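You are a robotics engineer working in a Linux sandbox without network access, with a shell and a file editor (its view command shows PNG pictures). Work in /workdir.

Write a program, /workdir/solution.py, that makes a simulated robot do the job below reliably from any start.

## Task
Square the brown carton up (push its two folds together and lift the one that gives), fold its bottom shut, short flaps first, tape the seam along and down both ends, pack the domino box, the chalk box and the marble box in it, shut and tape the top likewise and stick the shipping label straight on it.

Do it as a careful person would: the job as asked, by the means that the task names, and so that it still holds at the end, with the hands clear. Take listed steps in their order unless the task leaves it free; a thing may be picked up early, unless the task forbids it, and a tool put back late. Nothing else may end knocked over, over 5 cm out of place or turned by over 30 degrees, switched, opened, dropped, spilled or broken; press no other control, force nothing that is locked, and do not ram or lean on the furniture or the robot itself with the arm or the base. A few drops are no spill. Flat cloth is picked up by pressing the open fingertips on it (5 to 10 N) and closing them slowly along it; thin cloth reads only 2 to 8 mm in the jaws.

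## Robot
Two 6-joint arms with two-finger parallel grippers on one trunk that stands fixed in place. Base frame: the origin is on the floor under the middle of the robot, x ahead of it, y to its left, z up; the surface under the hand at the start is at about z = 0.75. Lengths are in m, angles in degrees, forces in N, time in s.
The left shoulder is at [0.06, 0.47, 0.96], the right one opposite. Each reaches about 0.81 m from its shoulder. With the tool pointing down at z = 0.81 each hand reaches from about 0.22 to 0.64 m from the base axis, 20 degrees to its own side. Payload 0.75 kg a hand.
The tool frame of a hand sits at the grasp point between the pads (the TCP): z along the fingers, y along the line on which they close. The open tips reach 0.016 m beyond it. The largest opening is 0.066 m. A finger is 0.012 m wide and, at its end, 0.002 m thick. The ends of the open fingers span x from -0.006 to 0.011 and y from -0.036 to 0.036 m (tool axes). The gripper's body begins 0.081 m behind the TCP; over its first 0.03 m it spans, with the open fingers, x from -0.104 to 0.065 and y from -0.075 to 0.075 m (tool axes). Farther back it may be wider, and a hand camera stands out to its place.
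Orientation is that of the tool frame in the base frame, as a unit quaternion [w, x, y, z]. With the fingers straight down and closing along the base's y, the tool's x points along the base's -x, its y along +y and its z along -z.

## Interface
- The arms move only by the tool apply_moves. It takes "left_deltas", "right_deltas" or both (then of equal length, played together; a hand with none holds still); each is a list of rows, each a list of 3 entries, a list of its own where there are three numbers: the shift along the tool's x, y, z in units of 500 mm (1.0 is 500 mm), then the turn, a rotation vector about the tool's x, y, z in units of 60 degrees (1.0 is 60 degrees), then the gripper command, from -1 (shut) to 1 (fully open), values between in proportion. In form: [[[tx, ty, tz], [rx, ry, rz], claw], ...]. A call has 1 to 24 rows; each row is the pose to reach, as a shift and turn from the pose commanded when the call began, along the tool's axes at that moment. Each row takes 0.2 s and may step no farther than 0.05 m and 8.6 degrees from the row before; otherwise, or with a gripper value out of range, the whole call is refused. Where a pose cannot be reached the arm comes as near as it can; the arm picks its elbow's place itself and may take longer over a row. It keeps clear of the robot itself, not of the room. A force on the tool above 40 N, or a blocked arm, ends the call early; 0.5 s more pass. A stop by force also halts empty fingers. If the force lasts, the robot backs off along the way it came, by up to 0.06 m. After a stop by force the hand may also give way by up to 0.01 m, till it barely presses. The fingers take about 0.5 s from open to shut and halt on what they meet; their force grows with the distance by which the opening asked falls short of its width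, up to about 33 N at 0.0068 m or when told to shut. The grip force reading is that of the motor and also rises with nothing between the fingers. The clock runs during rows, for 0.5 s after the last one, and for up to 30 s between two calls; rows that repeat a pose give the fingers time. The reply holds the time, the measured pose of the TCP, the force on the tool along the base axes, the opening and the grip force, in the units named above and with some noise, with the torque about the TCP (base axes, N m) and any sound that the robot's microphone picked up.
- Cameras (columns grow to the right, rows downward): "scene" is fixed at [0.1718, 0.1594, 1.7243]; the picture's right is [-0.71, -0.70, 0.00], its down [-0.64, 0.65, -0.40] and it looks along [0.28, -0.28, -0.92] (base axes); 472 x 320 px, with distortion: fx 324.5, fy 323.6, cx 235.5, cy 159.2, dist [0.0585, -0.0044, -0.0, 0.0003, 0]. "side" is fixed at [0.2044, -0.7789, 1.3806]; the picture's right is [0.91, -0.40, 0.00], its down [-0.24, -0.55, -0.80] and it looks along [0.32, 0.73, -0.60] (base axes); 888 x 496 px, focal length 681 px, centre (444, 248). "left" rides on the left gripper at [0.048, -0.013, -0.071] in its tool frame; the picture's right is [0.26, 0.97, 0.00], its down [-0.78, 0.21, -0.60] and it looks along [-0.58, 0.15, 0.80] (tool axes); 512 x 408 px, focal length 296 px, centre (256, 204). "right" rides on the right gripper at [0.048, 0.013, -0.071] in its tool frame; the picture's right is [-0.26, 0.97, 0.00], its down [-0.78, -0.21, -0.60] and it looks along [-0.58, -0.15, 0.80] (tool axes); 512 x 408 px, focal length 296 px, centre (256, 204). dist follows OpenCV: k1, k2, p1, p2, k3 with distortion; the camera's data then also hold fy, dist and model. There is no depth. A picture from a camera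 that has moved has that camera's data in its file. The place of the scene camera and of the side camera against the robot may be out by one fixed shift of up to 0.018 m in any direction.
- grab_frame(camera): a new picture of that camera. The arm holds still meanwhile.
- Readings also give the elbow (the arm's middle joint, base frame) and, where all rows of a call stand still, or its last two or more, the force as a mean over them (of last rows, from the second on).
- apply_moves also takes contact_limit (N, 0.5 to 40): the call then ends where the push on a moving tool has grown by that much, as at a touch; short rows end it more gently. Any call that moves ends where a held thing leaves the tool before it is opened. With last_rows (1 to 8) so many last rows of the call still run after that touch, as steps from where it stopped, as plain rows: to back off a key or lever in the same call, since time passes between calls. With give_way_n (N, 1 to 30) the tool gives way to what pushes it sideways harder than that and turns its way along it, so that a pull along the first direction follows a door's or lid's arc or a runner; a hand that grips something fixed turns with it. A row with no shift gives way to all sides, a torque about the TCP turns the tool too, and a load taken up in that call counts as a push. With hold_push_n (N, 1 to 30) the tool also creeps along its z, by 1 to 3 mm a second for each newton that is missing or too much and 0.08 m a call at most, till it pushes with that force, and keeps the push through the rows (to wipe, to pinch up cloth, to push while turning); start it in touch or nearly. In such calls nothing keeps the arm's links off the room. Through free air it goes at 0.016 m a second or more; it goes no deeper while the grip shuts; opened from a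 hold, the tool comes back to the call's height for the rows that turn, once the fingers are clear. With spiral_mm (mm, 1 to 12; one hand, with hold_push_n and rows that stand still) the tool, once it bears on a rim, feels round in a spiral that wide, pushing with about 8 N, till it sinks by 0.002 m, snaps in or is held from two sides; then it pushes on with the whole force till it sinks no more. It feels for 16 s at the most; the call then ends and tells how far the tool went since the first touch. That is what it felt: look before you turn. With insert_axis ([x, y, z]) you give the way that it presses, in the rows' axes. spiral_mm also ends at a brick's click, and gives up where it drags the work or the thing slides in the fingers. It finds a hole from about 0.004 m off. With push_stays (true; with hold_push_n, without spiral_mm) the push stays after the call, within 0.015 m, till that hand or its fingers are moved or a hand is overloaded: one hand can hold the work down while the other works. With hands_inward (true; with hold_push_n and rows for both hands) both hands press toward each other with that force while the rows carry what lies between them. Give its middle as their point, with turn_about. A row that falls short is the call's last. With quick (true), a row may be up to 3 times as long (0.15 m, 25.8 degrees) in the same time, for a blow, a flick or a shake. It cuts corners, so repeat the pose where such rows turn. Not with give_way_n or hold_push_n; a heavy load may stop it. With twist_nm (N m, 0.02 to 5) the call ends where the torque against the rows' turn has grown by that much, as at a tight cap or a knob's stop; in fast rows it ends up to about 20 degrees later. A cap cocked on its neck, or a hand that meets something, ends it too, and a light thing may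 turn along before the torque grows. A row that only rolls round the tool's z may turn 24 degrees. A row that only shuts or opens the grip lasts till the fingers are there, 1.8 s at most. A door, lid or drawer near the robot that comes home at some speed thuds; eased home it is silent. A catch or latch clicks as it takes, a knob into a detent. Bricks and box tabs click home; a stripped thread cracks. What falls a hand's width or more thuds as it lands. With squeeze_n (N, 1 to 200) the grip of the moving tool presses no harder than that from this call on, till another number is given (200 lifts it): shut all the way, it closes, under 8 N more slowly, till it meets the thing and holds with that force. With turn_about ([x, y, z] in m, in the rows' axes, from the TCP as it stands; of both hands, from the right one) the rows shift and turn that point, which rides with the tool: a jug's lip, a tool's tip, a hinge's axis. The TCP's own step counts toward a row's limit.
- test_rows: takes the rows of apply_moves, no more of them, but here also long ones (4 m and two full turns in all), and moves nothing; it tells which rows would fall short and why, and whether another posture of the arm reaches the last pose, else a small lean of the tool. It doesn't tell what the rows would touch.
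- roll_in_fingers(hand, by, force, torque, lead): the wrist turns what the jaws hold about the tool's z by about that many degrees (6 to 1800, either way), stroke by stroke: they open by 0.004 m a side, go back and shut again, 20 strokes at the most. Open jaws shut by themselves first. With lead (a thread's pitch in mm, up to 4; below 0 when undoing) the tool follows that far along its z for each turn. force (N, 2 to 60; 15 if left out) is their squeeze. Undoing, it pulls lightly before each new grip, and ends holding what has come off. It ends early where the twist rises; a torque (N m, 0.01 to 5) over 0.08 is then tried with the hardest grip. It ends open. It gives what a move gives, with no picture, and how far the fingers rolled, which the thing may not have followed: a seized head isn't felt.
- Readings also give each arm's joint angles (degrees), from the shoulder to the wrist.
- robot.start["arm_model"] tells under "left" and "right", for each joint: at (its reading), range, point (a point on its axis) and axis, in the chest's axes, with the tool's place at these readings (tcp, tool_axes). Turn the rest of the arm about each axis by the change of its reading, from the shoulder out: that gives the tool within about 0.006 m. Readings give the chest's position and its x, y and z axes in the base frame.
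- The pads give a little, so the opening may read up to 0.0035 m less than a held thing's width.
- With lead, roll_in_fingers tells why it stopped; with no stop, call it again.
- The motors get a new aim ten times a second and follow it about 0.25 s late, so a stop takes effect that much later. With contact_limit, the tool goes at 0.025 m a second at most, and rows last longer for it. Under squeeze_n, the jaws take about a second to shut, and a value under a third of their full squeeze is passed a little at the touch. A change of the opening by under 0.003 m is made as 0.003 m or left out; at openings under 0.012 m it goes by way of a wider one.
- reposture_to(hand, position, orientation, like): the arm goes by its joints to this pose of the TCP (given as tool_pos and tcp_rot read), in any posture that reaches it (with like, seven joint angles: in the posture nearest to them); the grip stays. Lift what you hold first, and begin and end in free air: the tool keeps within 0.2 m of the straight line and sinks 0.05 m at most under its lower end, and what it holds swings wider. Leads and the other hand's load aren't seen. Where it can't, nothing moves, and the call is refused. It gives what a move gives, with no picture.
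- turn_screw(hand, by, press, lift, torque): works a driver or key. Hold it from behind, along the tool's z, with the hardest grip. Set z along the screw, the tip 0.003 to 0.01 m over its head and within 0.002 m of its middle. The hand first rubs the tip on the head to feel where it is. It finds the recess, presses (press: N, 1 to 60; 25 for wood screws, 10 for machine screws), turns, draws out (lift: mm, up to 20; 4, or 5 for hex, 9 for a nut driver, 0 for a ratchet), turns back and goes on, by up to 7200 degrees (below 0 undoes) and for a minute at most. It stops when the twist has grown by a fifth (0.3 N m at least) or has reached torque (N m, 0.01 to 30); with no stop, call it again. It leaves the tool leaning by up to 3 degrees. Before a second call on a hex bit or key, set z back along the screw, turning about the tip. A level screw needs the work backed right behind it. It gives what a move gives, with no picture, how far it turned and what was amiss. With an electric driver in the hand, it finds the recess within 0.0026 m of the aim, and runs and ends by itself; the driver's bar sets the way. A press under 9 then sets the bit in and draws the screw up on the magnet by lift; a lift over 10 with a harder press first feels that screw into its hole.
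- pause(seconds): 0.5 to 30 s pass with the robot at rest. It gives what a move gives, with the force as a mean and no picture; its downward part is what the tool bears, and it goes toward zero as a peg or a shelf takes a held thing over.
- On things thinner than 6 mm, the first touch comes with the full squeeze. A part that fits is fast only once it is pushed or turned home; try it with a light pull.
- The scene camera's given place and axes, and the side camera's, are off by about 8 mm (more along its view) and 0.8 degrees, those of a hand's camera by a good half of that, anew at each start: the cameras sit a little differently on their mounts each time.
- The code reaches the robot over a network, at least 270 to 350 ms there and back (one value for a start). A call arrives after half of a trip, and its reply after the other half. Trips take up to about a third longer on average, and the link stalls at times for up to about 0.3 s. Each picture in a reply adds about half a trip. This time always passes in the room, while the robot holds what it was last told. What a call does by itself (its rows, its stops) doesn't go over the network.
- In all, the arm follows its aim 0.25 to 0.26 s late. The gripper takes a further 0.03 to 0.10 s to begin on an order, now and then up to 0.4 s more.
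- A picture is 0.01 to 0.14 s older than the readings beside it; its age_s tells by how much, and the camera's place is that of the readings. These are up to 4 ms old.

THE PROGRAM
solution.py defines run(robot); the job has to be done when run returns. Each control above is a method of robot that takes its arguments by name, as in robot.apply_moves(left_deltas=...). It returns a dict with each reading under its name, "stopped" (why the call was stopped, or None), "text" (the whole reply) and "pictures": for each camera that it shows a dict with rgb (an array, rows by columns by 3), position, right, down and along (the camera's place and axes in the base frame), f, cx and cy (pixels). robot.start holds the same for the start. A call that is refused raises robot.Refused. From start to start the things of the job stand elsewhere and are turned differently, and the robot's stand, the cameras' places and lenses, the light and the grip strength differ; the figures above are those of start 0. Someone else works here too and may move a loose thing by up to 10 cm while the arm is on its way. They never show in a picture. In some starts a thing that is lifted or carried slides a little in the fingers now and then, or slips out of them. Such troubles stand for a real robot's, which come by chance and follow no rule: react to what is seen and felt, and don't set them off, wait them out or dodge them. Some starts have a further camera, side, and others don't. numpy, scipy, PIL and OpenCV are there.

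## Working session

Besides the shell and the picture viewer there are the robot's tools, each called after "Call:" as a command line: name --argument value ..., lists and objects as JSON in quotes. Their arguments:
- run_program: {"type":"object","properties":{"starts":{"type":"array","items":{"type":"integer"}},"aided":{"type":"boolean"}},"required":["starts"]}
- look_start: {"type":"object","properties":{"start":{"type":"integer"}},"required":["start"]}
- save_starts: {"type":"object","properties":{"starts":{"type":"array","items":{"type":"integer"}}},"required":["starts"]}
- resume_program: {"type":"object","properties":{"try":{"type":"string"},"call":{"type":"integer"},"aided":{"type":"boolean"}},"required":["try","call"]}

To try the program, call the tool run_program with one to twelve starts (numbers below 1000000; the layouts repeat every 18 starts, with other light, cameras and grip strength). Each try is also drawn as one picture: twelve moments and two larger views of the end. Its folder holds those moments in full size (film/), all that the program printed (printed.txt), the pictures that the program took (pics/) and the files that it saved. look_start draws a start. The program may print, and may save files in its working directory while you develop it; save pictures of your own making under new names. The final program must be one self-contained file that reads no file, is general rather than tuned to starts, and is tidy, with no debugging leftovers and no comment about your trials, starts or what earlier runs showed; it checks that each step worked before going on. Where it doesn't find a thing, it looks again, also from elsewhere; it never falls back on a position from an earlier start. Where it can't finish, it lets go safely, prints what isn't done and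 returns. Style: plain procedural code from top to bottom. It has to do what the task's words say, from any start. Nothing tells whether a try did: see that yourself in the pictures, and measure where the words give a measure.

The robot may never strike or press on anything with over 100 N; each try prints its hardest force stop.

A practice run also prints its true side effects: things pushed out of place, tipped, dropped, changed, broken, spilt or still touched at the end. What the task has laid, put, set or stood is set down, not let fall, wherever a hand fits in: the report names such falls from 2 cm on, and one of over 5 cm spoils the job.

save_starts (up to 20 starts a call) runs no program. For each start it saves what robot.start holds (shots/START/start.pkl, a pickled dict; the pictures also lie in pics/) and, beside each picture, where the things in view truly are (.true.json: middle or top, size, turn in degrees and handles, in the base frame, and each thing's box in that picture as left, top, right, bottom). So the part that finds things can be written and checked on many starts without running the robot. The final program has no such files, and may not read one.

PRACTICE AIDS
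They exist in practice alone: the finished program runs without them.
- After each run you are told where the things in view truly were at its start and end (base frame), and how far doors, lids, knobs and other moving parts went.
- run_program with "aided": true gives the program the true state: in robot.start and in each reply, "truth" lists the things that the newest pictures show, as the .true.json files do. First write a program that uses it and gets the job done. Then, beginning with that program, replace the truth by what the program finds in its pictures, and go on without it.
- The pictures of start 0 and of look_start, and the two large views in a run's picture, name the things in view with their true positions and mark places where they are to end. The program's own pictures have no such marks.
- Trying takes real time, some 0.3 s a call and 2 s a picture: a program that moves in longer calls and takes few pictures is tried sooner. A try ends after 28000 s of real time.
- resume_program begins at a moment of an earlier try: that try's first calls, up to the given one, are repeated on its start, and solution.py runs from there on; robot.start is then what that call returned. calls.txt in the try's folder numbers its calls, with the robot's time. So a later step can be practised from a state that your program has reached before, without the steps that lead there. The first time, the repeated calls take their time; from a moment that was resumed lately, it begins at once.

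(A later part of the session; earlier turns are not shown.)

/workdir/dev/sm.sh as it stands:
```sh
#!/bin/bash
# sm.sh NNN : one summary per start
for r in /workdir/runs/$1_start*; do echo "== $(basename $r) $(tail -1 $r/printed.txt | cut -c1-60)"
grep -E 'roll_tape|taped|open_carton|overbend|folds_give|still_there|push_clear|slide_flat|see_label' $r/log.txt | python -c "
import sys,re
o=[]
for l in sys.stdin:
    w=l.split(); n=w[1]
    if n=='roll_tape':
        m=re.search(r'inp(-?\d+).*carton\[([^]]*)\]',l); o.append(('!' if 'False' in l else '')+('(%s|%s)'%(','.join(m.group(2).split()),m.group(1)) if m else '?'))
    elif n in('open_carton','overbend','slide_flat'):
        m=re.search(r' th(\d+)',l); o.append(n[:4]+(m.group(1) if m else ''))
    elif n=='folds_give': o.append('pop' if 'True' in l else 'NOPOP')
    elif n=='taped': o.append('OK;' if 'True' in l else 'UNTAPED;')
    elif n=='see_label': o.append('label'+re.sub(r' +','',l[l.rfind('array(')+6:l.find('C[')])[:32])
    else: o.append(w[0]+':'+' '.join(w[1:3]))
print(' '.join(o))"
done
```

```bash
cd /workdir && bash dev/sm.sh 107 2>&1 | cut -c1-260 | head -80; cat src/g_square.py
```

```text
== 107_start62 The carton is packed, taped and labelled.
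NOPOP open2 slid2 pop open78 over93 (-126,-12,27|-14) (-29,1,65|-1) (99,5,64|-2) (125,3,-1|13) OK; 476:still_there marble (-125,1,22|-15) (-29,-2,65|-1) (94,3,64|-5) (126,0,-7|14) OK; label[-7.,33.,137.]),-120.0,28,[0.916 label[2.,26.,53.]),-119.0,0,[0.855,0.
== 107_start63 The carton is packed, taped and labelled.
slid2 NOPOP open4 slid6 pop open74 over92 (-125,4,27|-6) (-33,-1,65|-1) (93,-1,65|-2) (127,-3,-5|8) OK; (-126,3,27|-7) (-31,-1,65|-1) (94,4,64|-1) (126,-2,-6|7) OK; label[-4.,32.,128.]),-112.0,28,[0.907 label[2.,31.,53.]),-111.0,0,[0.855,0.
== 107_start64 Not done: shutting and taping the bottom; packing the boxes;
slid2 pop open76 over93
== 107_start65 The carton is packed, taped and labelled.
slid2 pop open75 over93 (-126,4,36|-8) (-32,0,65|-0) (92,1,64|-1) (127,-8,-4|11) OK; (-126,3,27|-10) (-28,0,65|-0) (97,4,64|-1) (128,-18,-4|10) OK; label[-5.,32.,132.]),-111.0,28,[0.911 label[3.,31.,53.]),-111.0,0,[0.855,0.
== 107_start71 Not done: squaring the carton up; shutting and taping the bo
54:still_there carton slid2
== 107_start77 The carton is packed, taped and labelled.
slid2 pop open74 over92 127:still_there carton (-127,12,24|-14) (-33,-3,65|-1) (83,1,65|-5) (128,-4,-8|16) OK; (-126,-1,28|-13) (-30,-8,65|-1) (94,-7,65|-2) (126,-8,-7|15) OK; label[-5.,29.,135.]),-117.0,28,[0.913 label[1.,33.,53.]),-115.0,0,[0.855,0.
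== 107_start82 Not done: squaring the carton up; shutting and taping the bo
slid2 pop open39
== 107_start85 Not done: shutting and taping the top; sticking the label on
pop open74 over92 (-126,-5,28|-13) (-33,-5,65|1) (90,-1,64|-1) (128,-2,-7|18) OK; 356:still_there chalk 417:still_there carton


# ---------------------------------------------------------------- squaring the carton up

CORNER = {'left': np.array([-0.003, 0, TIP]), 'right': np.array([0.008, 0, TIP])}      # the tips' edges that face each other
# Lean and slant at which the left tip stands on the table with its foremost corner between the carton's layers.
STANCES = ((16, 0), (17, 12), (18, 24), (20, 36))
GRASPS = [(16 * abs(aside) + 0.02 * slant, (aside, lean, slant)) for lean, slant in STANCES for aside in (0, 0.02, -0.02, 0.035)]


def work_spot():
    """Where the carton is worked on: clear of the robot's base, and on the table in front of the stand."""
    return np.array([max(0.395, S['things']['stand'][0] - 0.335), -0.16, S['table']])


def lying(foot, yaw, angle):
    """The place of the carton that lies on the long wall whose middle is at `foot`."""
    middle = foot - heading(yaw) * WIDE * cosd(angle) + Z * (CARD + WIDE * sind(angle))
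    return np.r_[middle, yaw, 0, 90, angle, np.zeros(8)]


def foot_of(x):
    return np.r_[(x[:3] + heading(x[YAW]) * WIDE * cosd(x[SHEAR]))[:2], S['table']]


def on_fold(hand, foot, yaw, angle, grasp, out=0.0, up=0.0, force=0.0, rock=0.0):
    """A hand's pose on its fold of the lying carton. The left one presses along the table, the right one toward it.

    At first the left tip stands on the table and meets the fold between its layers, while the right one leans over it."""
    u, (aside, lean, slant) = heading(yaw), grasp
    foot = foot - np.cross(u, Z) * aside
    if hand == 'left':
        lean += rock + (47 - lean) * ramp(angle, 45, 84)
        R = turn(u * -slant * ramp(angle, 84, 45)) @ axes_zx(-Z * cosd(lean) - u * sind(lean), u)
        point = foot + u * (LONG + out + 0.002 * ramp(angle, 40, 70)) + Z * (0.0026 + 0.003 * ramp(angle, 24, 34) + 0.005 * ramp(angle, 45, 84) + up)
        return (*placed(point, R, CORNER[hand]), -1.0, -u * force - Z * 4 * ramp(angle, 30, 20) * (up == 0))
    part, wall = ramp(angle, 30, 70), Z * sind(angle) - u * cosd(angle)
    lean = 8 + 20 * part
    point = foot - u * (LONG + out + 0.009 * part) + wall * 2 * WIDE + Z * (0.001 * part - 0.001 + up)
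    push = force * unit(u * LONG - wall * WIDE) - wall * force * ramp(angle, 60, 82) * ramp(angle, 160, 100)
    return (*placed(point, axes_zx(-u * sind(lean) - Z * cosd(lean), u), CORNER[hand]), claw(0.03), push)


def opening(x, angle, plan, **how):
    """Both hands' poses while the carton opens and is steered to the plan's goal, where it lies across the table."""
    goal, grasp = plan
    part = ramp(angle, max(x[SHEAR], 30), 80)
    yaw = x[YAW] + part * (90 - x[YAW])
    fold = (1 - part) * (foot_of(x) + heading(x[YAW]) * (LONG + 0.005)) + part * (goal + Y * LONG)
    return {hand: on_fold(hand, fold - heading(yaw) * LONG, yaw, angle, grasp, **how) for hand in HANDS}


def ready(x, plan, up):
    """Both hands' poses beside the folds."""
    return dict(left=opening(x, x[SHEAR], plan, up=up)['left'], right=opening(x, x[SHEAR], plan, up=up - 0.002, out=0.019)['right'])


def come_to_folds(plans, poses_of):
    """Set both hands beside the folds. Gives that one of some (cost, plan) pairs whose further poses suit the arms best."""
    for tries in range(4):
        x, boxes, best = S['things']['carton'], room('carton', 'table'), (np.inf, None, None)
        for price, plan in sorted(plans(x), key=lambda pair: pair[0]):
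            if price < best[0]:
                poses = [ready(x, plan, 0.07), ready(x, plan, 0), *poses_of(x, plan)]
                rated = {hand: rate(hand, [both[hand] for both in poses if hand in both], boxes, 0.012) for hand in HANDS}
                best = min(best, (price + rated['left'][0] + rated['right'][0], plan, rated), key=lambda entry: entry[0])
        _, plan, rated = best
        check(plan, 'the hands cannot get at the folds of the carton')
        for hand in HANDS:
            travel(hand, rated[hand][1][0], ready(x, plan, 0)[hand][2])
        if tries == 3 or still_there('carton', HANDS):
            break
    move(**ready(S['things']['carton'], plan, 0.012), step=0.02)
    move(**ready(S['things']['carton'], plan, 0), step=0.003, hold=1)
    return plan


def leave_folds(yaw):
    """Ease the push of both hands and take them outward and up, from wherever they stand."""
    for far, up, step in ((0.003, 0.001, 0.001), (0.01, 0.005, 0.005), (0.008, 0.06, 0.03)):
        move(**{hand: shifted(aim(hand), Z * up - SIDE[hand] * heading(yaw) * far) for hand in HANDS}, step=step)


def flat_spot(bother):
    """The place for the flat carton at which the left hand gets best at its fold, if it is worth the bother of sliding."""
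    def cost(place):
        ends = place[:3] + np.array(list(product((-0.185, 0.185), (0, 0.12), [0]))) @ about_z(place[YAW]).T
        stance = min(price + rate('left', [on_fold('left', foot_of(place), place[YAW], 2, grasp, rock=rock) for rock in (-3, 6)], boxes)[0]
                     for price, grasp in GRASPS)
        return stance + 5 * ramp(bare_round(ends).min(), 0.025, 0) ** 2 + (place is not x) * (bother + 6 * norm(place[:2] - x[:2]))

    x, boxes = S['things']['carton'], room('carton', 'table')
    return min([x] + [np.r_[work_spot()[0] + far, x[1] + aside, x[2], 90, x[PITCH:]]
                      for far in (-0.025, 0, 0.025) for aside in np.arange(-0.05, 0.031, 0.01)], key=cost)


def slide_flat(goal):
    """Hold the flat carton lightly by its folds and slide it to the goal."""
    plans = [(price + lean / 30, (goal[:3], (aside, lean, slant))) for price, (aside, _, slant) in GRASPS for lean in (0, 6, 12, 20)]
    plan = come_to_folds(lambda x: plans, lambda x, plan: [ready(goal, plan, 0)])
    x = S['things']['carton']
    move(**opening(x, 2.6, plan, force=1), step=0.003, hold=1)
    up = max(pose('left')[0][2] - aim('left')[0][2], 0) + 0.0005
    move(**opening(x, 4, plan, force=7, up=up), step=0.003, hold=1)
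    sweep(lambda part: opening(x + (goal - x) * part, 4, plan, force=7, up=up), 0, 1, 0.06, hold=1)
    S['things']['carton'] = np.r_[goal[:3] + Y * 0.006, goal[YAW:]]
    leave_folds(90)


def fold_distance(angle):
    return 2 * norm(X * LONG + heading(angle) * WIDE)


def tip_distance():
    left, right = (pose(hand)[0] + pose(hand)[1] @ CORNER[hand] for hand in HANDS)
    return norm(left - right)


def folds_give(x, plan, most):
    """Push the folds together, tip the left fingers over and lift the right fold. Whether the walls then part."""
    def spare(angle, force, rock, step):
        moved = move(**opening(x, angle, plan, force=force, rock=rock), step=step, hold=1)
        return tip_distance() - fold_distance(angle) if moved else np.nan

    if not all(-0.005 < spare(angle, force, 0, 0.003) < 0.016 for angle, force in ((2.6, 1), (4, 6), (6, 10), (7, 14), (8, 17))):
        return False
    first = spare(8, most, most - 13, 0.004) - 0.0015
    return all(-0.009 < spare(angle, force, rock, 0.003) - first < 0.0035 for angle, force, rock in ((15, 16, 4), (22, 14, 2), (28, 14, 0)))


def at_wall(foot, yaw, angle, aside, lean=50, out=0.002):
    """The left hand as a stop that keeps the lying carton from sliding, so high that the left wall can lean over it."""
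    u = heading(yaw)
    point = foot + u * (LONG + CARD / sind(angle) + out) - np.cross(u, Z) * aside + (Z * sind(angle) - u * cosd(angle)) * 0.062
    return (*placed(point + Z * 0.002, axes_zx(-Z * cosd(lean) - u * sind(lean), u), CORNER['left']), -1.0)


def leave_wall(yaw):
    back = shifted(aim('left'), -aim('left')[1][:, 2] * 0.045)
    follow(left=between(aim('left'), back, 4) + between(back, shifted(back, heading(yaw) * 0.04 + Z * 0.13), 4))


def open_carton(tries):
    """Push the folds together, lift the right one and take it on past square."""
    def plans(x):
        for far, aside in product((0, -0.03), (0, 0.025, -0.025, 0.05, -0.05)):
            goal = np.array([work_spot()[0] + 0.025 + far, (x[1] + work_spot()[1]) / 2 + aside, S['table']])
            bent = model_of('carton')(lying(goal, 90, 135))[0].mean(1)
            crowded = 6 * ramp(clearance((bent, 0), room('carton', 'table')), 0.03, -0.01) ** 2 + 8 * np.hypot(far, aside)
            yield from ((crowded + price, (goal, grasp)) for price, grasp in GRASPS)

    def poses_of(x, plan):
        return [opening(x, x[SHEAR], plan, rock=6), *(opening(x, angle, plan) for angle in (30, 45, 60, 72, 84)),
                dict(left=at_wall(plan[0], 90, 108, plan[1][0]), right=opening(x, 122, plan)['right'])]

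    def bent(angle, force=7.5, **how):
        return dict(right=on_fold('right', plan[0], 90, angle, plan[1], force=force, **how))

    spot = flat_spot(-0.8 if tries == 1 else 0.8)
    if spot is not S['things']['carton'] and spot[SHEAR] < 10:
        slide_flat(spot)
    plan = come_to_folds(plans, poses_of)
    x = S['things']['carton']
    if x[SHEAR] > 10:
        move(**opening(x, x[SHEAR], plan, force=3), step=0.003, hold=1)
    elif not folds_give(x, plan, min(20 + tries, 23)):
        return leave_folds(x[YAW])
    if not sweep(lambda angle: opening(x, angle, plan, force=14 - 8 * ramp(angle, 35, 80)), max(28, x[SHEAR]), 84, 3, hold=1):
        return leave_folds(x[YAW])
    S['things']['carton'] = lying(plan[0], 90, 72)
    shift('left', Y * 0.002 + Z * 0.012, step=0.004)
    move(left=at_wall(plan[0], 90, 84, plan[1][0]), step=0.008, hold=1)
    sweep(lambda angle: dict(bent(angle), left=at_wall(plan[0], 90, angle, plan[1][0])), 84, 108, 3, hold=1)
    leave_wall(90)
    sweep(bent, 108, 122, 3, hold=1)
    call('pause', seconds=4)
    sweep(lambda a: bent(a, 6 * ramp(a, 75, 122), up=0.012 * ramp(a, 110, 80), out=0.012 * ramp(a, 95, 65)), 122, 60, 5)
    shift('right', Z * 0.07)


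def on_top_fold(x, angle, sense, force=0.0, out=0.0, up=0.0):
    """The right hand astride the upper fold of the lying carton: one tip on its top, the other on its right wall."""
    u, high = heading(x[YAW]), 2 * WIDE * sind(angle) + CARD - 0.0125
    point = foot_of(x) - u * (LONG + CARD / sind(angle) + high * cosd(angle) / sind(angle) + out) + Z * (CARD + high + up)
    push = force * (u * 0.3 * ramp(angle, x[SHEAR], 100) * ramp(angle, 135, 105) - Z * np.interp(angle, (70, 92), (0.4, 1)))
    return (*placed(point, axes_zy(u * sind(18) - Z * cosd(18), u * sense), (0.0025, -0.02 * sense, TIP)), claw(0.04), push)


def overbend(goal):
    """Bend the walls on past square and hold them there, so that they spring back to square."""
    def poses_of(sense):
        x = S['things']['carton']
        return [on_top_fold(x, x[SHEAR], sense, 0, 0.012, 0.06)] + [on_top_fold(x, angle, sense) for angle in (x[SHEAR], 110, goal)]

    def stop(angle, stance, out=0.004):
        return at_wall(foot_of(x), x[YAW], angle, *stance, out)

    def bent(angle):
        return on_top_fold(x, angle, sense, 8 * ramp(angle, x[SHEAR] - 6, x[SHEAR] + 10))

    sense = reach_for('carton', 'right', lambda: [(0, 1), (0, -1)], poses_of)
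    x = S['things']['carton']
    stance = approach('left', [(aside, lean) for lean in (50, 60, 70) for aside in (0, -0.02, 0.02, 0.036)], lambda stance: [
        shifted(stop(x[SHEAR], stance, 0.02), Z * 0.05), stop(x[SHEAR], stance), stop(106, stance)])
    move(left=stop(x[SHEAR], stance, 0.012), right=on_top_fold(x, x[SHEAR], sense, 0, 0.012, 0.008), step=0.02)
    move(left=stop(x[SHEAR], stance), right=on_top_fold(x, x[SHEAR], sense, 0, 0.006), step=0.004)
    bending = sweep(lambda angle: dict(left=stop(angle, stance), right=bent(angle)), x[SHEAR], 106, 3.5, hold=1)
    leave_wall(x[YAW])
    if bending and sweep(lambda angle: dict(right=bent(angle)), 106, goal, 3.5, hold=1):
        call('pause', seconds=8)
        sweep(lambda angle: dict(right=on_top_fold(x, angle, sense, 6 * ramp(angle, goal - 35, goal), 0.008 * ramp(angle, 105, 90),
                                                   0.006 * ramp(angle, 115, 95))), goal, 88, 4)
        S['things']['carton'] = lying(foot_of(x), x[YAW], 90)
    shift('right', Z * 0.06)


def square_up():
    goal = 138
    for tries in range(9):
        if S['things']['carton'][SHEAR] < 55:
            open_carton(tries)
        else:
            overbend(goal)
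            goal += 3
        x = S['things']['carton']
        see_carton(shear=True, guesses=[lying(foot_of(x), x[YAW], angle) for angle in (2, 20, 38, 56, 74, 92)])
        x = S['things']['carton']
        if x[SHEAR] > 84:
            return
        S['things']['carton'] = lying(foot_of(x), x[YAW], x[SHEAR] if x[SHEAR] > 8 else 2)
    raise Failed('the carton does not come square')
```

```bash
cd /workdir && cat src/a_base.py
```

```text
from itertools import groupby, product

import cv2
import numpy as np
from scipy.sparse.csgraph import dijkstra
from scipy.spatial.distance import cdist
from scipy.spatial.transform import Rotation

HANDS = ('left', 'right')
X, Y, Z = np.eye(3)
S = {}          # what is known: the robot, its last readings, its calibration, the things


class Failed(Exception):
    """A step of the job that could not be done."""


def check(condition, complaint):
    if not condition:
        raise Failed(complaint)


# ---------------------------------------------------------------- geometry

def sind(a):
    return np.sin(np.radians(a))


def cosd(a):
    return np.cos(np.radians(a))


def norm(v):
    return float(np.linalg.norm(v))


def unit(v):
    return np.asarray(v, float) / norm(v)


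def ramp(x, a, b):
    """Goes from 0 at a to 1 at b."""
    return np.clip((x - a) / (b - a), 0, 1)


def wrap(a, period=360):
    return (a + period / 2) % period - period / 2


def heading(a):
    return np.array([cosd(a), sind(a), 0.0])


def yaw_of(v):
    return float(np.degrees(np.arctan2(v[1], v[0])))


def turn(degrees):
    """Rotation matrix of a rotation vector in degrees."""
    return cv2.Rodrigues(np.radians(np.array(degrees, float)))[0]


def turn_of(R):
    return np.degrees(Rotation.from_matrix(R).as_rotvec())


def axes_zy(z, y):
    """Tool axes with the fingers along z, closing as near along y as can be."""
    z = unit(z)
    y = unit(y - z * np.dot(y, z))
    return np.column_stack([np.cross(y, z), y, z])


def axes_zx(z, x):
    z = unit(z)
    x = unit(x - z * np.dot(x, z))
    return np.column_stack([x, np.cross(z, x), z])


def placed(point, R, offset):
    """The tool pose that brings the tool's point `offset` to `point`."""
    return point - R @ np.asarray(offset, float), R


def shifted(target, by):
    """A pose with its grip, shifted and without any push."""
    return (target[0] + by, *target[1:3])


def backed(target, far, width=0.04):
    """A pose drawn back along the fingers, with these open."""
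    return target[0] - target[1][:, 2] * far, target[1], claw(width)


# ---------------------------------------------------------------- the arms

LIMITS = np.array([[-175, 175], [-104, 70], [2, 178], [-175, 175], [-105, 126], [-175, 175]], float)
STIFFNESS = np.array([3.7, 3.7, 3.7, 0.9, 1.7, 0.18])      # N m for a degree
UPPER, FORE, HAND, BEND = 0.30594, 0.3, 0.1997, 11.31
SIDE = {'left': -1, 'right': 1}
OTHER = {'left': 'right', 'right': 'left'}
TIP = 0.016


def about_z(a):
    c, s = cosd(a), sind(a)
    return np.array([[c, -s, 0], [s, c, 0], [0, 0, 1.0]])


def about_y(a):
    c, s = cosd(a), sind(a)
    return np.array([[c, 0, s], [0, 1.0, 0], [-s, 0, c]])


def shoulder(hand):
    return np.array([0.06, -SIDE[hand] * 0.47, 0.96])


def links(hand, q):
    """Elbow, wrist, TCP and tool axes at the joint angles q."""
    s = SIDE[hand]
    A = about_z(s * q[0])
    B = A @ about_y(q[1] + q[2])
    R = B @ about_z(s * q[3]) @ about_y(q[4]) @ about_z(s * q[5])
    elbow = shoulder(hand) + A @ about_y(q[1] + BEND)[:, 2] * UPPER
    wrist = elbow + B[:, 2] * FORE
    return elbow, wrist, wrist + R[:, 2] * HAND, R


def forward(hand, q):
    return links(hand, q)[2:]


def inverse(hand, p, R, near=None, margin=0.0):
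    """Joint angles for a tool pose, in the posture nearest to `near`; None if there are none."""
    s = SIDE[hand]
    d = p - R[:, 2] * HAND - shoulder(hand)
    reach = norm(d)
    if not 0.1 < reach < UPPER + FORE - 0.002 - margin * 0.002:
        return None
    azimuth = yaw_of(d)
    down = np.degrees(np.arccos(d[2] / reach))
    q2 = down - BEND - np.degrees(np.arccos((UPPER ** 2 + reach ** 2 - FORE ** 2) / (2 * UPPER * reach)))
    pitch = down + np.degrees(np.arccos((FORE ** 2 + reach ** 2 - UPPER ** 2) / (2 * FORE * reach)))
    W = (about_z(azimuth) @ about_y(pitch)).T @ R
    found = []
    for f in (1, -1):
        q = np.array([s * azimuth, q2, pitch - q2, s * yaw_of(f * W[:, 2]),
                      f * np.degrees(np.arccos(np.clip(W[2, 2], -1, 1))), s * yaw_of([-f * W[2, 0], f * W[2, 1]])])
        if (q >= LIMITS[:, 0] + margin).all() and (q <= LIMITS[:, 1] - margin).all():
            found.append(q)
    near = np.array([30, 0, 90, 0, 90, 0]) if near is None else near
    return min(found, key=lambda q: np.abs(q - near).sum()) if found else None


def read_pose(hand):
    w, x, y, z = S['read'][hand + '_tcp_rot']
    return np.array(S['read'][hand + '_tool_pos']), Rotation.from_quat([x, y, z, w]).as_matrix()


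def read_joints(hand):
    coarse = np.delete(S['read'][hand + '_joint angles'], 2)
    fine = inverse(hand, *read_pose(hand), near=coarse)
    return coarse if fine is None or np.abs(fine - coarse).max() > 0.5 else fine


def joints(hand):
    """The true joint angles: the readings plus their calibrated offsets."""
    return read_joints(hand) + S[hand]['offset']


def pose(hand):
    return forward(hand, joints(hand))


def aim(hand):
    """What the hand was last told: position, axes, grip and push."""
    return (*forward(hand, S[hand]['aim']), S[hand]['grip'], S[hand]['push'])


def gap(hand):
    return S['read'][hand + '_finger_gap']


def claw(width):
    return float(np.clip(2 * width / 0.066 - 1, -1, 1))


def call(name, **arguments):
    reply = getattr(S['robot'], name)(**arguments)
    if 'time' in reply:
        S['read'] = reply
        S['heard'] += ''.join(line for line in reply['text'].split('\n') if line.startswith('heard'))
    return reply


def trailing(hand, q, way):
    """How far the soft joints stay behind their command when they move in the senses `way`."""
    elbow, wrist, tcp, _ = links(hand, q)
    out = heading(SIDE[hand] * q[0])
    load = 9.81 * np.dot(0.85 * elbow + 0.99 * wrist + 0.36 * tcp - 2.2 * shoulder(hand), out)
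    friction = np.array([0.17, 0.1 + 0.16 * load, 0.32, 0.23, 0.29, 0.23]) * S[hand]['friction']
    return friction * way + np.array([0, -0.06 - 0.17 * load, -0.5, 0.05, 0.12, 0])


def yielding(hand, q, forces):
    """How far the soft joints give way where the hand exerts forces: a list of (force, its point in tool axes)."""
    elbow, wrist, tcp, R = links(hand, q)
    s = SIDE[hand]
    across, fore = about_z(s * q[0])[:, 1], unit(wrist - elbow)
    axes = np.array([s * Z, across, across, s * fore, turn(fore * s * q[3]) @ across, s * R[:, 2]])
    origins = np.array([shoulder(hand), shoulder(hand), elbow, wrist, wrist, wrist])
    return sum((axes * np.cross(tcp + R @ point - origins, force)).sum(1) for force, point in forces) / STIFFNESS


def reposture(hand, q, command):
    """Have the robot take an arm to the joint angles q, at which its tool reads as `command`."""
    call('reposture_to', hand=hand, position=command[0].tolist(), like=np.insert(q - S[hand]['offset'], 2, 0).tolist(),
         orientation=np.roll(Rotation.from_matrix(command[1]).as_quat(), 1).tolist())
    S[hand].update(command=command, aim=q, way=np.zeros(6), push=np.zeros(3))


def sync(hand):
    """Command the pose where the arm stands, so that the commanded pose is known exactly."""
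    try:
        reposture(hand, joints(hand), read_pose(hand))
    except S['robot'].Refused:
        S[hand].update(command=read_pose(hand), aim=joints(hand), way=np.zeros(6), push=np.zeros(3))


def rows_of(hand, commands):
    p0, R0 = S[hand]['command']
    return [[(R0.T @ (p - p0) / 0.5).tolist(), (turn_of(R0.T @ R) / 60).tolist(), float(g)] for p, R, g in commands]


def empty(hand):
    """Note that a hand holds nothing and pushes with its fingertips."""
    S[hand].update(point=np.array([0, 0, TIP]), weight=(np.zeros(3), np.zeros(3)), load=None)


def idle(hand):
    return S[hand]['load'] is None and not S[hand]['push'].any()


def play(tracks, **options):
    """Run lists of (true joint angles, grip, push) for one or both arms. False if the robot stopped early."""
    commands = {hand: [] for hand in tracks}
    last = {hand: S[hand]['command'] for hand in tracks}
    for hand in tracks:
        S[hand]['aim'] = joints(hand)
    for k in range(max(len(track) for track in tracks.values())):
        goal, parts = {}, 1
        for hand, track in tracks.items():
            q, grip, push = track[min(k, len(track) - 1)]
            arm = S[hand]
            arm['way'] = np.clip(arm['way'] + (q - arm['aim']) / 0.25, -1, 1)
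            arm.update(aim=q, grip=grip, push=push)
            given = yielding(hand, q, [(push, arm['point']), arm['weight']])
            p, R = forward(hand, q - arm['offset'] + trailing(hand, q, arm['way']) + given)
            goal[hand] = p, turn_of(last[hand][1].T @ R)
            parts = max(parts, int(norm(p - last[hand][0]) / 0.049) + 1, int(norm(goal[hand][1]) / 8.4) + 1)
        for hand, (p, spin) in goal.items():
            p0, R0 = last[hand]
            commands[hand] += [(p0 + (p - p0) * i / parts, R0 @ turn(spin * i / parts), S[hand]['grip'])
                               for i in range(1, parts + 1)]
            last[hand] = commands[hand][-1][:2]
    for k in range(0, len(commands[hand]), 24):
        reply = call('apply_moves', **{h + '_deltas': rows_of(h, c[k:k + 24]) for h, c in commands.items()}, **options)
        for hand in tracks:
            S[hand]['command'] = commands[hand][k:k + 24][-1][:2]
        if reply['stopped'] or 'out of reach' in reply['text']:
            pressing = {h: [(S[h]['aim'], S[h]['grip'], S[h]['push'])] for h in HANDS if h not in tracks and S[h]['push'].any()}
            for hand in HANDS:
                sync(hand)
            if pressing:
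                play(pressing)
            return False
    return True


def track_of(hand, poses):
    """Joint angles, grip and push along a list of (position, axes[, grip[, push]])."""
    q, grip, track = S[hand]['aim'], S[hand]['grip'], []
    for target in poses:
        q, before = inverse(hand, target[0], target[1], near=q), q
        if q is None or (track and np.abs(q - before).max() > 60):
            raise Failed(f'the {hand} hand cannot reach {np.round(target[0], 3)}')
        grip = target[2] if len(target) > 2 else grip
        track.append((q, grip, target[3] if len(target) > 3 else np.zeros(3)))
    return track


def follow(hold=0, left=None, right=None, **options):
    """Move along lists of poses, one for each row."""
    lists = {hand: poses for hand, poses in zip(HANDS, (left, right)) if poses}
    return play({hand: track_of(hand, poses + poses[-1:] * hold) for hand, poses in lists.items()}, **options)


def between(a, b, count):
    """Poses from a to b. The grip is b's from the first; a push grows or fades on the way."""
    spin = turn_of(a[1].T @ b[1])
    pushes = [end[3] if len(end) > 3 else np.zeros(3) for end in (a, b)]
    return [(a[0] + (b[0] - a[0]) * f, a[1] @ turn(spin * f), *b[2:3],
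             *([pushes[0] + (pushes[1] - pushes[0]) * f] if len(b) > 2 else [])) for f in np.arange(1, count + 1) / count]


def rows_needed(a, b, step):
    return int(max(norm(b[0] - a[0]) / step, norm(turn_of(a[1].T @ b[1])) / min(7, step * 250))) + 1


def move(left=None, right=None, step=0.035, **options):
    """Move one or both tools in a straight line to (position, axes[, grip])."""
    goals = {hand: goal for hand, goal in zip(HANDS, (left, right)) if goal is not None}
    count = max(rows_needed(aim(hand), goal, step) for hand, goal in goals.items())
    return follow(**{hand: between(aim(hand), goal, count) for hand, goal in goals.items()}, **options)


def shift(hand, by, push=None, **options):
    p, R, grip, _ = aim(hand)
    return move(**{hand: (p + by, R, grip, np.zeros(3) if push is None else push)}, **options)


def sweep(poses_at, a, b, step, **options):
    """Move along the poses that a function gives by hand, for values from a to b."""
    poses = [poses_at(value) for value in np.linspace(a, b, int(abs(b - a) / step + 0.99) + 1)[1:]]
    return follow(**{hand: [both[hand] for both in poses] for hand in poses[0]}, **options)


def move_exactly(step=0.004, **goals):
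    """Move to poses in free air and make up for what the arms fall short. Gives that extra way by hand."""
    extra = {hand: np.zeros(3) for hand in goals}
    for _ in range(3):
        move(**{hand: shifted(goal, extra[hand]) for hand, goal in goals.items()}, step=step, hold=1)
        misses = {hand: goal[0] - pose(hand)[0] for hand, goal in goals.items()}
        if max(map(norm, misses.values())) < 0.0012:
            break
        extra = {hand: np.clip(extra[hand] + 0.7 * misses[hand], -0.006, 0.006) for hand in goals}
    return extra


def set_grip(hand, grip, hold=2, **options):
    return play({hand: [(S[hand]['aim'], grip, S[hand]['push'])] * (1 + hold)}, **options)


def joint_track(hand, way, grip, step):
    """Rows that lead by the joints through a list of joint angles."""
    track, grip = [], S[hand]['grip'] if grip is None else grip
    for a, b in zip([S[hand]['aim'], *way], way):
        poses = [forward(hand, q) for q in np.linspace(a, b, 11)]
        count = 10 * max(max(norm(m[0] - n[0]) / step, norm(turn_of(m[1].T @ n[1])) / (190 * step))
                         for m, n in zip(poses, poses[1:]))
        count = int(max(count, np.abs(b - a).max() / 12)) + 1
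        track += [(q, grip, np.zeros(3)) for q in np.linspace(a, b, count + 1)[1:]]
    return track


def swing_joints(hand, way, grip=None, step=0.04):
    """Move by the joints through a list of joint angles. Rows cannot turn the wrist over, so the robot does that."""
    for flipped, part in groupby(way, lambda q: q[4] < 0):
        part = list(part)
        if flipped != (S[hand]['aim'][4] < 0):
            try:
                reposture(hand, part[0], forward(hand, part[0] - S[hand]['offset']))
            except S['robot'].Refused:
                return False
        if not play({hand: joint_track(hand, part, grip, step)}):
            return False
    return True


def carry(hand, poses):
    """Move along poses with something in the hand, going on after a stop. False if it has been lost."""
    for _ in range(3):
        if follow(**{hand: poses}, hold=1) or gap(hand) < 0.001:
            break
        poses = poses[int(np.argmin([rows_needed(aim(hand), target, 0.004) for target in poses])):]
    return gap(hand) >= 0.001
```

```bash
cd /workdir && cat src/i_fold.py src/c_room.py
```

```text
# ---------------------------------------------------------------- folding the flaps

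FLANK = np.array([0.0075, 0, TIP])      # the lower edge of the fingertips of a leaning hand


def seam():
    """The upright carton's middle, the way along its seam toward the robot, and the way across it to the left."""
    x = S['things']['carton']
    return x[:3], -heading(x[YAW]), heading(x[YAW] + 90)


def outward(k):
    return heading(S['things']['carton'][YAW] + (180, 0, 90, -90)[k - NEAR])


def on_flap(k, angle, far, off=0.002):
    """The point `far` from the fold of a flap that stands at `angle`, and `off` outside its middle plane."""
    out = outward(k)
    hinge = seam()[0] + (out * (WIDE + CARD / 2) + Z * HIGH if k >= LEFT else out * (LONG + CARD / 2) + Z * (HIGH - CARD))
    return hinge + (Z * cosd(angle) - out * sind(angle)) * far + (out * cosd(angle) + Z * sind(angle)) * off


def leaning(near, left):
    """The direction of fingers whose hand leans by these angles toward the carton's near end and to its left."""
    _, t, w = seam()
    return unit(-t * np.tan(np.radians(near)) - w * np.tan(np.radians(left)) - Z)


def note_flaps(**angles):
    for k, name in enumerate(('near', 'far', 'left', 'right'), NEAR):
        S['things']['carton'][k] = angles.get(name, S['things']['carton'][k])


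def on_short_flaps(angle, left=0, sense=1):
    """The lower finger of the left hand on the near flap, and the far finger of the right hand on the far flap.

    They bear with their pads, for the carton would slip off the bare fingers and fall flat again."""
    _, t, w = seam()
    push = {k: -(outward(k) * cosd(angle) + Z * sind(angle)) * 3 * ramp(angle, 0, 30) for k in (NEAR, FAR)}
    width = np.interp(angle, (55, 85), (0.036, 0.012))
    near = placed(on_flap(NEAR, angle, 0.056 - 0.016 * ramp(angle, 50, 100)) + w * 0.018, axes_zy(leaning(46, left), Z * sense),
                  (0.0025, -sense * (width / 2 + 0.002 * ramp(angle, 40, 60)), TIP))
    far = placed(on_flap(FAR, angle, 0.056) + w * 0.018, axes_zy(leaning(-8 - 12 * ramp(angle, 20, 90), -15), t), (0.0025, -0.033, TIP))
    return dict(left=(*near, claw(width), push[NEAR]), right=(*far, 1.0, push[FAR]))


def astride(near, left, up, force=0.0):
    """The open right hand with the tip of its near finger at this place over the middle of the carton's top."""
    middle, t, w = seam()
    point = middle + t * near + w * left + Z * (HIGH + up)
    return (*placed(point, axes_zy(leaning(-20, -15), t), (0.0025, 0.034, TIP)), 1.0, -Z * force)


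def on_edge(k, angle, near, azimuth, lean, force):
    """A shut hand that bears down on the edge of a long flap with the flank of its fingers, from that flap's side.

    The fingers do not slip there, whereas the carton would slide away from a push on the flap's face."""
    t = seam()[1]
    R = axes_zx(-(outward(k) * cosd(azimuth) + t * sind(azimuth)) * sind(lean) - Z * cosd(lean), -Z)
    return (*placed(on_flap(k, angle, FLAP) + t * near, R, FLANK + [0.0066, 0, -0.022]), -1.0, force)


def on_long_flap(k, angle, azimuth):
    """The left hand folding the left flap, or the right hand folding the right one till its tips are on the left one."""
    force = -np.interp(angle, (-25, 0), (2.5, 5)) * (Z + outward(k) * 0.3 * ramp(angle, 70, 45))
    if k == LEFT:
        return on_edge(k, angle, 0.087, azimuth, 90 - 14 * ramp(angle, 45, 70), force)
    return on_edge(k, angle, -0.045, azimuth, 90 - 33 * ramp(angle, 30, 78), force - Z * 3 * ramp(angle, 72, 84))


def pressing(near, left, R, width=0.0):
    """A hand with these axes that presses on the carton's top at this place from its middle."""
    middle, t, w = seam()
    return (*placed(middle + t * near + w * left + Z * (HIGH + 0.002), R, FLANK), claw(width), -Z * 12)


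def from_left(azimuths, leans):
    """Axes of the left hand leaning to the left, and turned by an azimuth toward the carton's near end."""
    _, t, w = seam()
    return [axes_zx(-(w * cosd(a) + t * sind(a)) * sind(lean) - Z * cosd(lean), -Z) for a, lean in product(azimuths, leans)]


def check_bearing(hand):
    """A hand that presses on the carton sinks far if it has missed it, and stays high if something is in the way."""
    check(abs(pose(hand)[0][2] - aim(hand)[0][2]) < 0.008, f'the {hand} hand does not bear on the carton as it should')


def set_on(hand, target):
    """Lower a hand from above on to what it is to press, and press."""
    move(**{hand: shifted(target, Z * 0.008)}, step=0.02)
    move(**{hand: target[:3]}, step=0.004)
    move(**{hand: target}, hold=2)
    check_bearing(hand)


def press(hand, targets):
    """Bring a hand over the target that suits it best and press there."""
    set_on(hand, approach(hand, targets, lambda target: [shifted(target, Z * 0.045), target]))


def lift_off(hand, by=Z * 0.045):
    """Ease a hand's push and take it away."""
    follow(**{hand: between(aim(hand), shifted(aim(hand), Z * 0.012), 4) + between(shifted(aim(hand), Z * 0.012), shifted(aim(hand), by), 4)})


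def fold_short_flaps():
    """Fold both short flaps in, and keep them down with the right hand."""
    first = min(-15, *S['things']['carton'][NEAR:LEFT] - 12)
    approach('right', [0], lambda _: [shifted(on_short_flaps(first)['right'], Z * 0.04), astride(0.047, 0.01, 0)])
    how = approach('left', list(product((0, 12, 24), (1, -1))), lambda how: [
        shifted(on_short_flaps(first, *how)['left'], Z * 0.04 + seam()[1] * 0.035), *(on_short_flaps(a, *how)['left'] for a in (50, 100))])
    move(**on_short_flaps(first, *how), step=0.02)
    sweep(lambda angle: on_short_flaps(angle, *how), first, 100, 4.5, hold=1)
    for _ in range(3):
        if pose('left')[0][2] > aim('left')[0][2] + 0.004:
            shift('left', 0 * Z, S['left']['push'] - Z * 2, hold=2)
    move(right=astride(0.03, 0.014, 0.0025, 3), step=0.005)
    move(right=astride(0.047, 0.01, -0.0145, 5.5), step=0.005, hold=1)
    note_flaps(near=90, far=90)
    shift('left', Z * 0.09 + seam()[1] * 0.07)


def fold_long_flap(hand, k, azimuths, goal):
    """Set a hand on a long flap and fold it to an angle. Gives the function for that hand's further poses."""
    first = S['things']['carton'][k]
    azimuth = approach(hand, azimuths, lambda azimuth: [shifted(on_long_flap(k, first, azimuth), Z * 0.04)]
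                       + [on_long_flap(k, angle, azimuth) for angle in (first, 45, 70, 85)])

    def poses_at(angle):
        return {hand: on_long_flap(k, angle, azimuth)}

    set_on(hand, poses_at(first)[hand])
    sweep(poses_at, first, goal, 4, hold=1)
    return poses_at


def hold_seam():
    """Press on both long flaps with the left hand, near the carton's near end."""
    press('left', [pressing(0.07, 0.003, R, 0.06) for R in from_left((68, 61, 54), (45, 35, 55))])


def fold_long_flaps():
    """Fold the left flap and then the right one over the short ones. The hands take turns in holding them down."""
    w = seam()[2]
    poses_at = fold_long_flap('left', LEFT, (33, 20, 8), 42)
    move(right=astride(0.045, 0.002, 0.01), step=0.006)
    move(right=astride(0.03, -0.004, 0.06), step=0.012)
    move(right=astride(0, -0.02, 0.12))
    sweep(poses_at, 42, 86, 4, hold=1)
    check_bearing('left')
    note_flaps(left=90)
    press('right', [pressing(-0.055, 0.035, axes_zy(leaning(-6, left), w)) for left in (0, -8)])
    lift_off('left')
    press('left', [pressing(0.045, 0.03, R) for R in from_left((25, 12, 38), (48, 40))])
    lift_off('right')
    fold_long_flap('right', RIGHT, (0, -15, 15), 84)
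    check_bearing('right')
    note_flaps(right=90)
    lift_off('left')
    hold_seam()
    lift_off('right')


# ---------------------------------------------------------------- room to move

def block(centre, size, R=np.eye(3)):
    return np.array(centre, float), R, np.array(size, float) / 2


def outline(low, high, spacing=0.022):
    """Points along the edges of a box."""
    lines = [np.linspace(a, b, int(abs(b - a) / spacing) + 2) for a, b in zip(low, high)]
    grid = np.stack(np.meshgrid(*lines, indexing='ij'), -1).reshape(-1, 3)
    return grid[((grid == np.array(low)) | (grid == np.array(high))).sum(1) >= 2]


TRUNK = [block([-0.08, 0, 0.798], [0.52, 1.4, 0.08]), block([0, 0, 1.3], [0.08, 0.08, 1.0]),
         *(block(shoulder(hand) - Z * 0.06, [0.17, 0.17, 0.17]) for hand in HANDS)]
HOUSING = np.vstack([outline([-0.017, -0.075, -0.097], [0.017, 0.075, -0.078]),
                     outline([0.02, -0.03, -0.092], [0.068, 0.03, -0.068]),
                     outline([-0.104, -0.026, -0.14], [-0.035, 0.026, -0.09]),
                     outline([-0.035, -0.028, -0.24], [0.028, 0.028, -0.1], 0.035)])
FINGER = np.array([[x, y, z] for z, xs, ys in ((0.016, (-0.003, 0.008), (0.002,)), (-0.003, (-0.01, 0.013), (0, 0.01)),
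                                               (-0.022, (-0.018, 0.019), (0, 0.018)), (-0.04, (-0.025, 0.025), (0.005, 0.025)),
                                               (-0.06, (-0.025, 0.025), (0.005, 0.03))) for x in xs for y in ys])
FINGER_ROOT = np.array([[-0.03, 0.0, -0.085], [-0.03, 0.05, -0.085], [0.02, 0.04, -0.05]])
PARKED = {'left': np.array([25.0, -25, 125, 0, 75, 20]), 'right': np.array([25.0, -25, 125, 0, 75, 20])}


def gripper_points(width):
    finger = FINGER + [0, width / 2, 0]
    return np.vstack([finger, finger * [1, -1, 1], HOUSING])


def body(hand, q, grip=None):
    """Points on a hand, its forearm and what it holds, with a radius for each."""
    elbow, wrist, p, R = links(hand, q)
    points = gripper_points(gap(hand) if grip is None else (grip + 1) * 0.033)
    points = p + (points if S[hand]['load'] is None else np.vstack([points, S[hand]['load']])) @ R.T
    return np.vstack([points, np.linspace(wrist, elbow, 9)]), np.r_[np.zeros(len(points)), np.full(9, 0.045)]


def room(*without):
    """The blocks of everything known to stand around."""
    boxes = TRUNK + [block([0.7, 0, S['table'] - 0.05], [1.2, 2, 0.1])] * ('table' not in without)
    return boxes + [box for name in S['things'] if name not in without for box in shape_at(name)[1]]


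def clearance(solid, boxes):
    """The smallest distance of a body from the blocks; below zero where it is in one."""
    centres, axes, halves = map(np.array, zip(*boxes))
    d = np.abs((solid[0] - centres[:, None]) @ axes) - halves[:, None]
    return float((np.linalg.norm(np.maximum(d, 0), axis=-1) + np.minimum(d.max(-1), 0) - solid[1]).min())


def apart(a, b):
    return float((cdist(a[0], b[0]) - a[1][:, None] - b[1]).min())


def joint_way(hand, poses, first):
    """Joint angles along the poses, beginning in the posture nearest to `first`; None where there is no such way."""
    way, q = [], first
    for target in poses:
        q = inverse(hand, target[0], target[1], near=q, margin=4)
        if q is None or (way and np.abs(q - way[-1]).max() > 110):
            return None
        way.append(q)
    return np.array(way)


def ease(way):
    """Degrees that a way keeps from the joints' ends and from a straight wrist or elbow."""
    return float(min((way - LIMITS[:, 0]).min(), (LIMITS[:, 1] - way).min(), np.abs(way[:, 4]).min() - 12,
                     way[:, 2].min() - 25))


def postures(hand, poses):
    """The ways along the poses with the wrist bent either way."""
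    ways = {bend: joint_way(hand, poses, np.array([0, 0, 0, 0, 900 * bend, 0])) for bend in (1, -1)}
    return [way for bend, way in ways.items() if way is not None and (bend * way[:, 4] > 12).all()]


def effort(a, b):
    """About the seconds that it takes from one set of joint angles to another."""
    return np.linalg.norm((a - b) * [1.4, 1.4, 1.2, 0.7, 0.9, 0.7], axis=-1) / 40


def rate(hand, poses, boxes, wanted=0.02):
    """The best posture for a list of poses: what speaks against it (infinite if it cannot be done), and its joint angles."""
    best = np.inf, None
    for way in postures(hand, poses):
        free = min(clearance(body(hand, q, target[2] if len(target) > 2 else None), boxes) for q, target in zip(way, poses))
        cost = (4 * ramp(ease(way), 16, -8) ** 2 + 6 * max(0, 1 - free / wanted) ** 2 + 0.04 * effort(way[0], S[hand]['aim'])
                + 0.2 * (way[0, 4] * S[hand]['aim'][4] < 0))
        if free > 0 and cost < best[0]:
            best = cost, way
    return best


def choose(hand, options, poses_of, boxes, wanted=0.02):
    """Out of (cost, option) pairs the option whose poses suit the arm best, with its joint angles."""
    best = np.inf, None, None
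    for price, option in sorted(options, key=lambda pair: pair[0]):
        if price < best[0]:
            cost, way = rate(hand, poses_of(option), boxes, wanted)
            best = min(best, (price + cost, option, way), key=lambda entry: entry[0])
    if best[2] is None:
        raise Failed(f'the {hand} arm has no room or no reach')
    return best[1:]


def route(hand, goal, grip, wanted=0.03):
    """Joint angles to pass on a free way to the goal; None if there is none. The wrist flips only by itself."""
    start, boxes, other = S[hand]['aim'], room(), body(OTHER[hand], joints(OTHER[hand]))

    def free(q):
        solid = body(hand, q, grip)
        return min(clearance(solid, boxes), apart(solid, other) - 0.01)

    def passable(a, b):
        return all(free(q) > min(wanted, *(room_there + 0.05 * effort(q, end) for end, room_there in ends)) - 0.004
                   for q in np.linspace(a, b, int(effort(a, b) * 14) + 2))

    ends, nodes, flips = [(q, free(q)) for q in (start, goal)], [start, goal], []
    if start[4] * goal[4] > 0 and passable(start, goal):
        return [goal]
    for q in (start, goal):
        p, R = forward(hand, q)
        nodes += [inverse(hand, p + by * far, R, q, 6) for by in (Z, -R[:, 2], Z - R[:, 2]) for far in (0.05, 0.11)]
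    nodes = nodes[:2] + [q for q in nodes[2:] if q is not None and abs(q[4]) > 16]
    random = np.random.default_rng(int(wanted * 1000))
    for k in range(500):
        q = start + (goal - start) * random.uniform() + random.normal([0, -15, 5, 0, 0, 0], 12 + k / 15)
        q = np.clip(q, LIMITS[:, 0] + 12, LIMITS[:, 1] - 12)
        q[4] = 18 if start[4] * goal[4] < 0 and k % 2 else q[4]
        if len(nodes) < 120 and abs(q[4]) >= 18 and q[2] > 35 and free(q) > wanted + 0.01:
            flips += [len(nodes)] if q[4] == 18 else []
            nodes += [q, q * [1, 1, 1, 1, -1, 1]] if q[4] == 18 else [q]
    nodes = np.array(nodes)
    cost = np.where(nodes[:, None, 4] * nodes[:, 4] > 0, effort(nodes[:, None], nodes) + 0.3, 0)
    for k in flips:
        cost[k, k + 1] = cost[k + 1, k] = 1
    passed = set()
    for _ in range(600):
        before, path = dijkstra(cost, indices=0, return_predecessors=True)[1], [1]
        if before[1] < 0:
            return None
        while path[0]:
            path.insert(0, before[path[0]])
        for a, b in zip(path, path[1:]):
            if (a, b) not in passed and not passable(nodes[a], nodes[b]):
                cost[a, b] = cost[b, a] = 0
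                break
            passed.add((a, b))
        else:
            return list(nodes[path[1:]])


def travel(hand, goal, grip=None):
    """Take an arm to the joint angles `goal`, clear of everything known. An idle other arm may have to give way."""
    other = OTHER[hand]
    for tries in range(4):
        if tries == 2:
            swing_joints(hand, route(hand, PARKED[hand], None) or [])
        way = route(hand, goal, grip)
        if way is None and idle(other):
            swing_joints(other, route(other, PARKED[other], None) or [])
            way = route(hand, goal, grip)
        way = way or route(hand, goal, grip, 0.02) or route(hand, goal, grip, 0.012)
        check(way, f'the {hand} arm finds no free way')
        if swing_joints(hand, way, grip) and np.abs(joints(hand) - goal).max() < 12:
            return
        sync(hand)
    raise Failed(f'the {hand} arm is held up on its way')


def park(hand):
    travel(hand, PARKED[hand])


def make_room(hand, way):
    """Park the other arm if it stands idle near the way of this one."""
    other = body(OTHER[hand], joints(OTHER[hand]))
    if idle(OTHER[hand]) and min(apart(body(hand, q), other) for q in way) < 0.05:
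        park(OTHER[hand])
```

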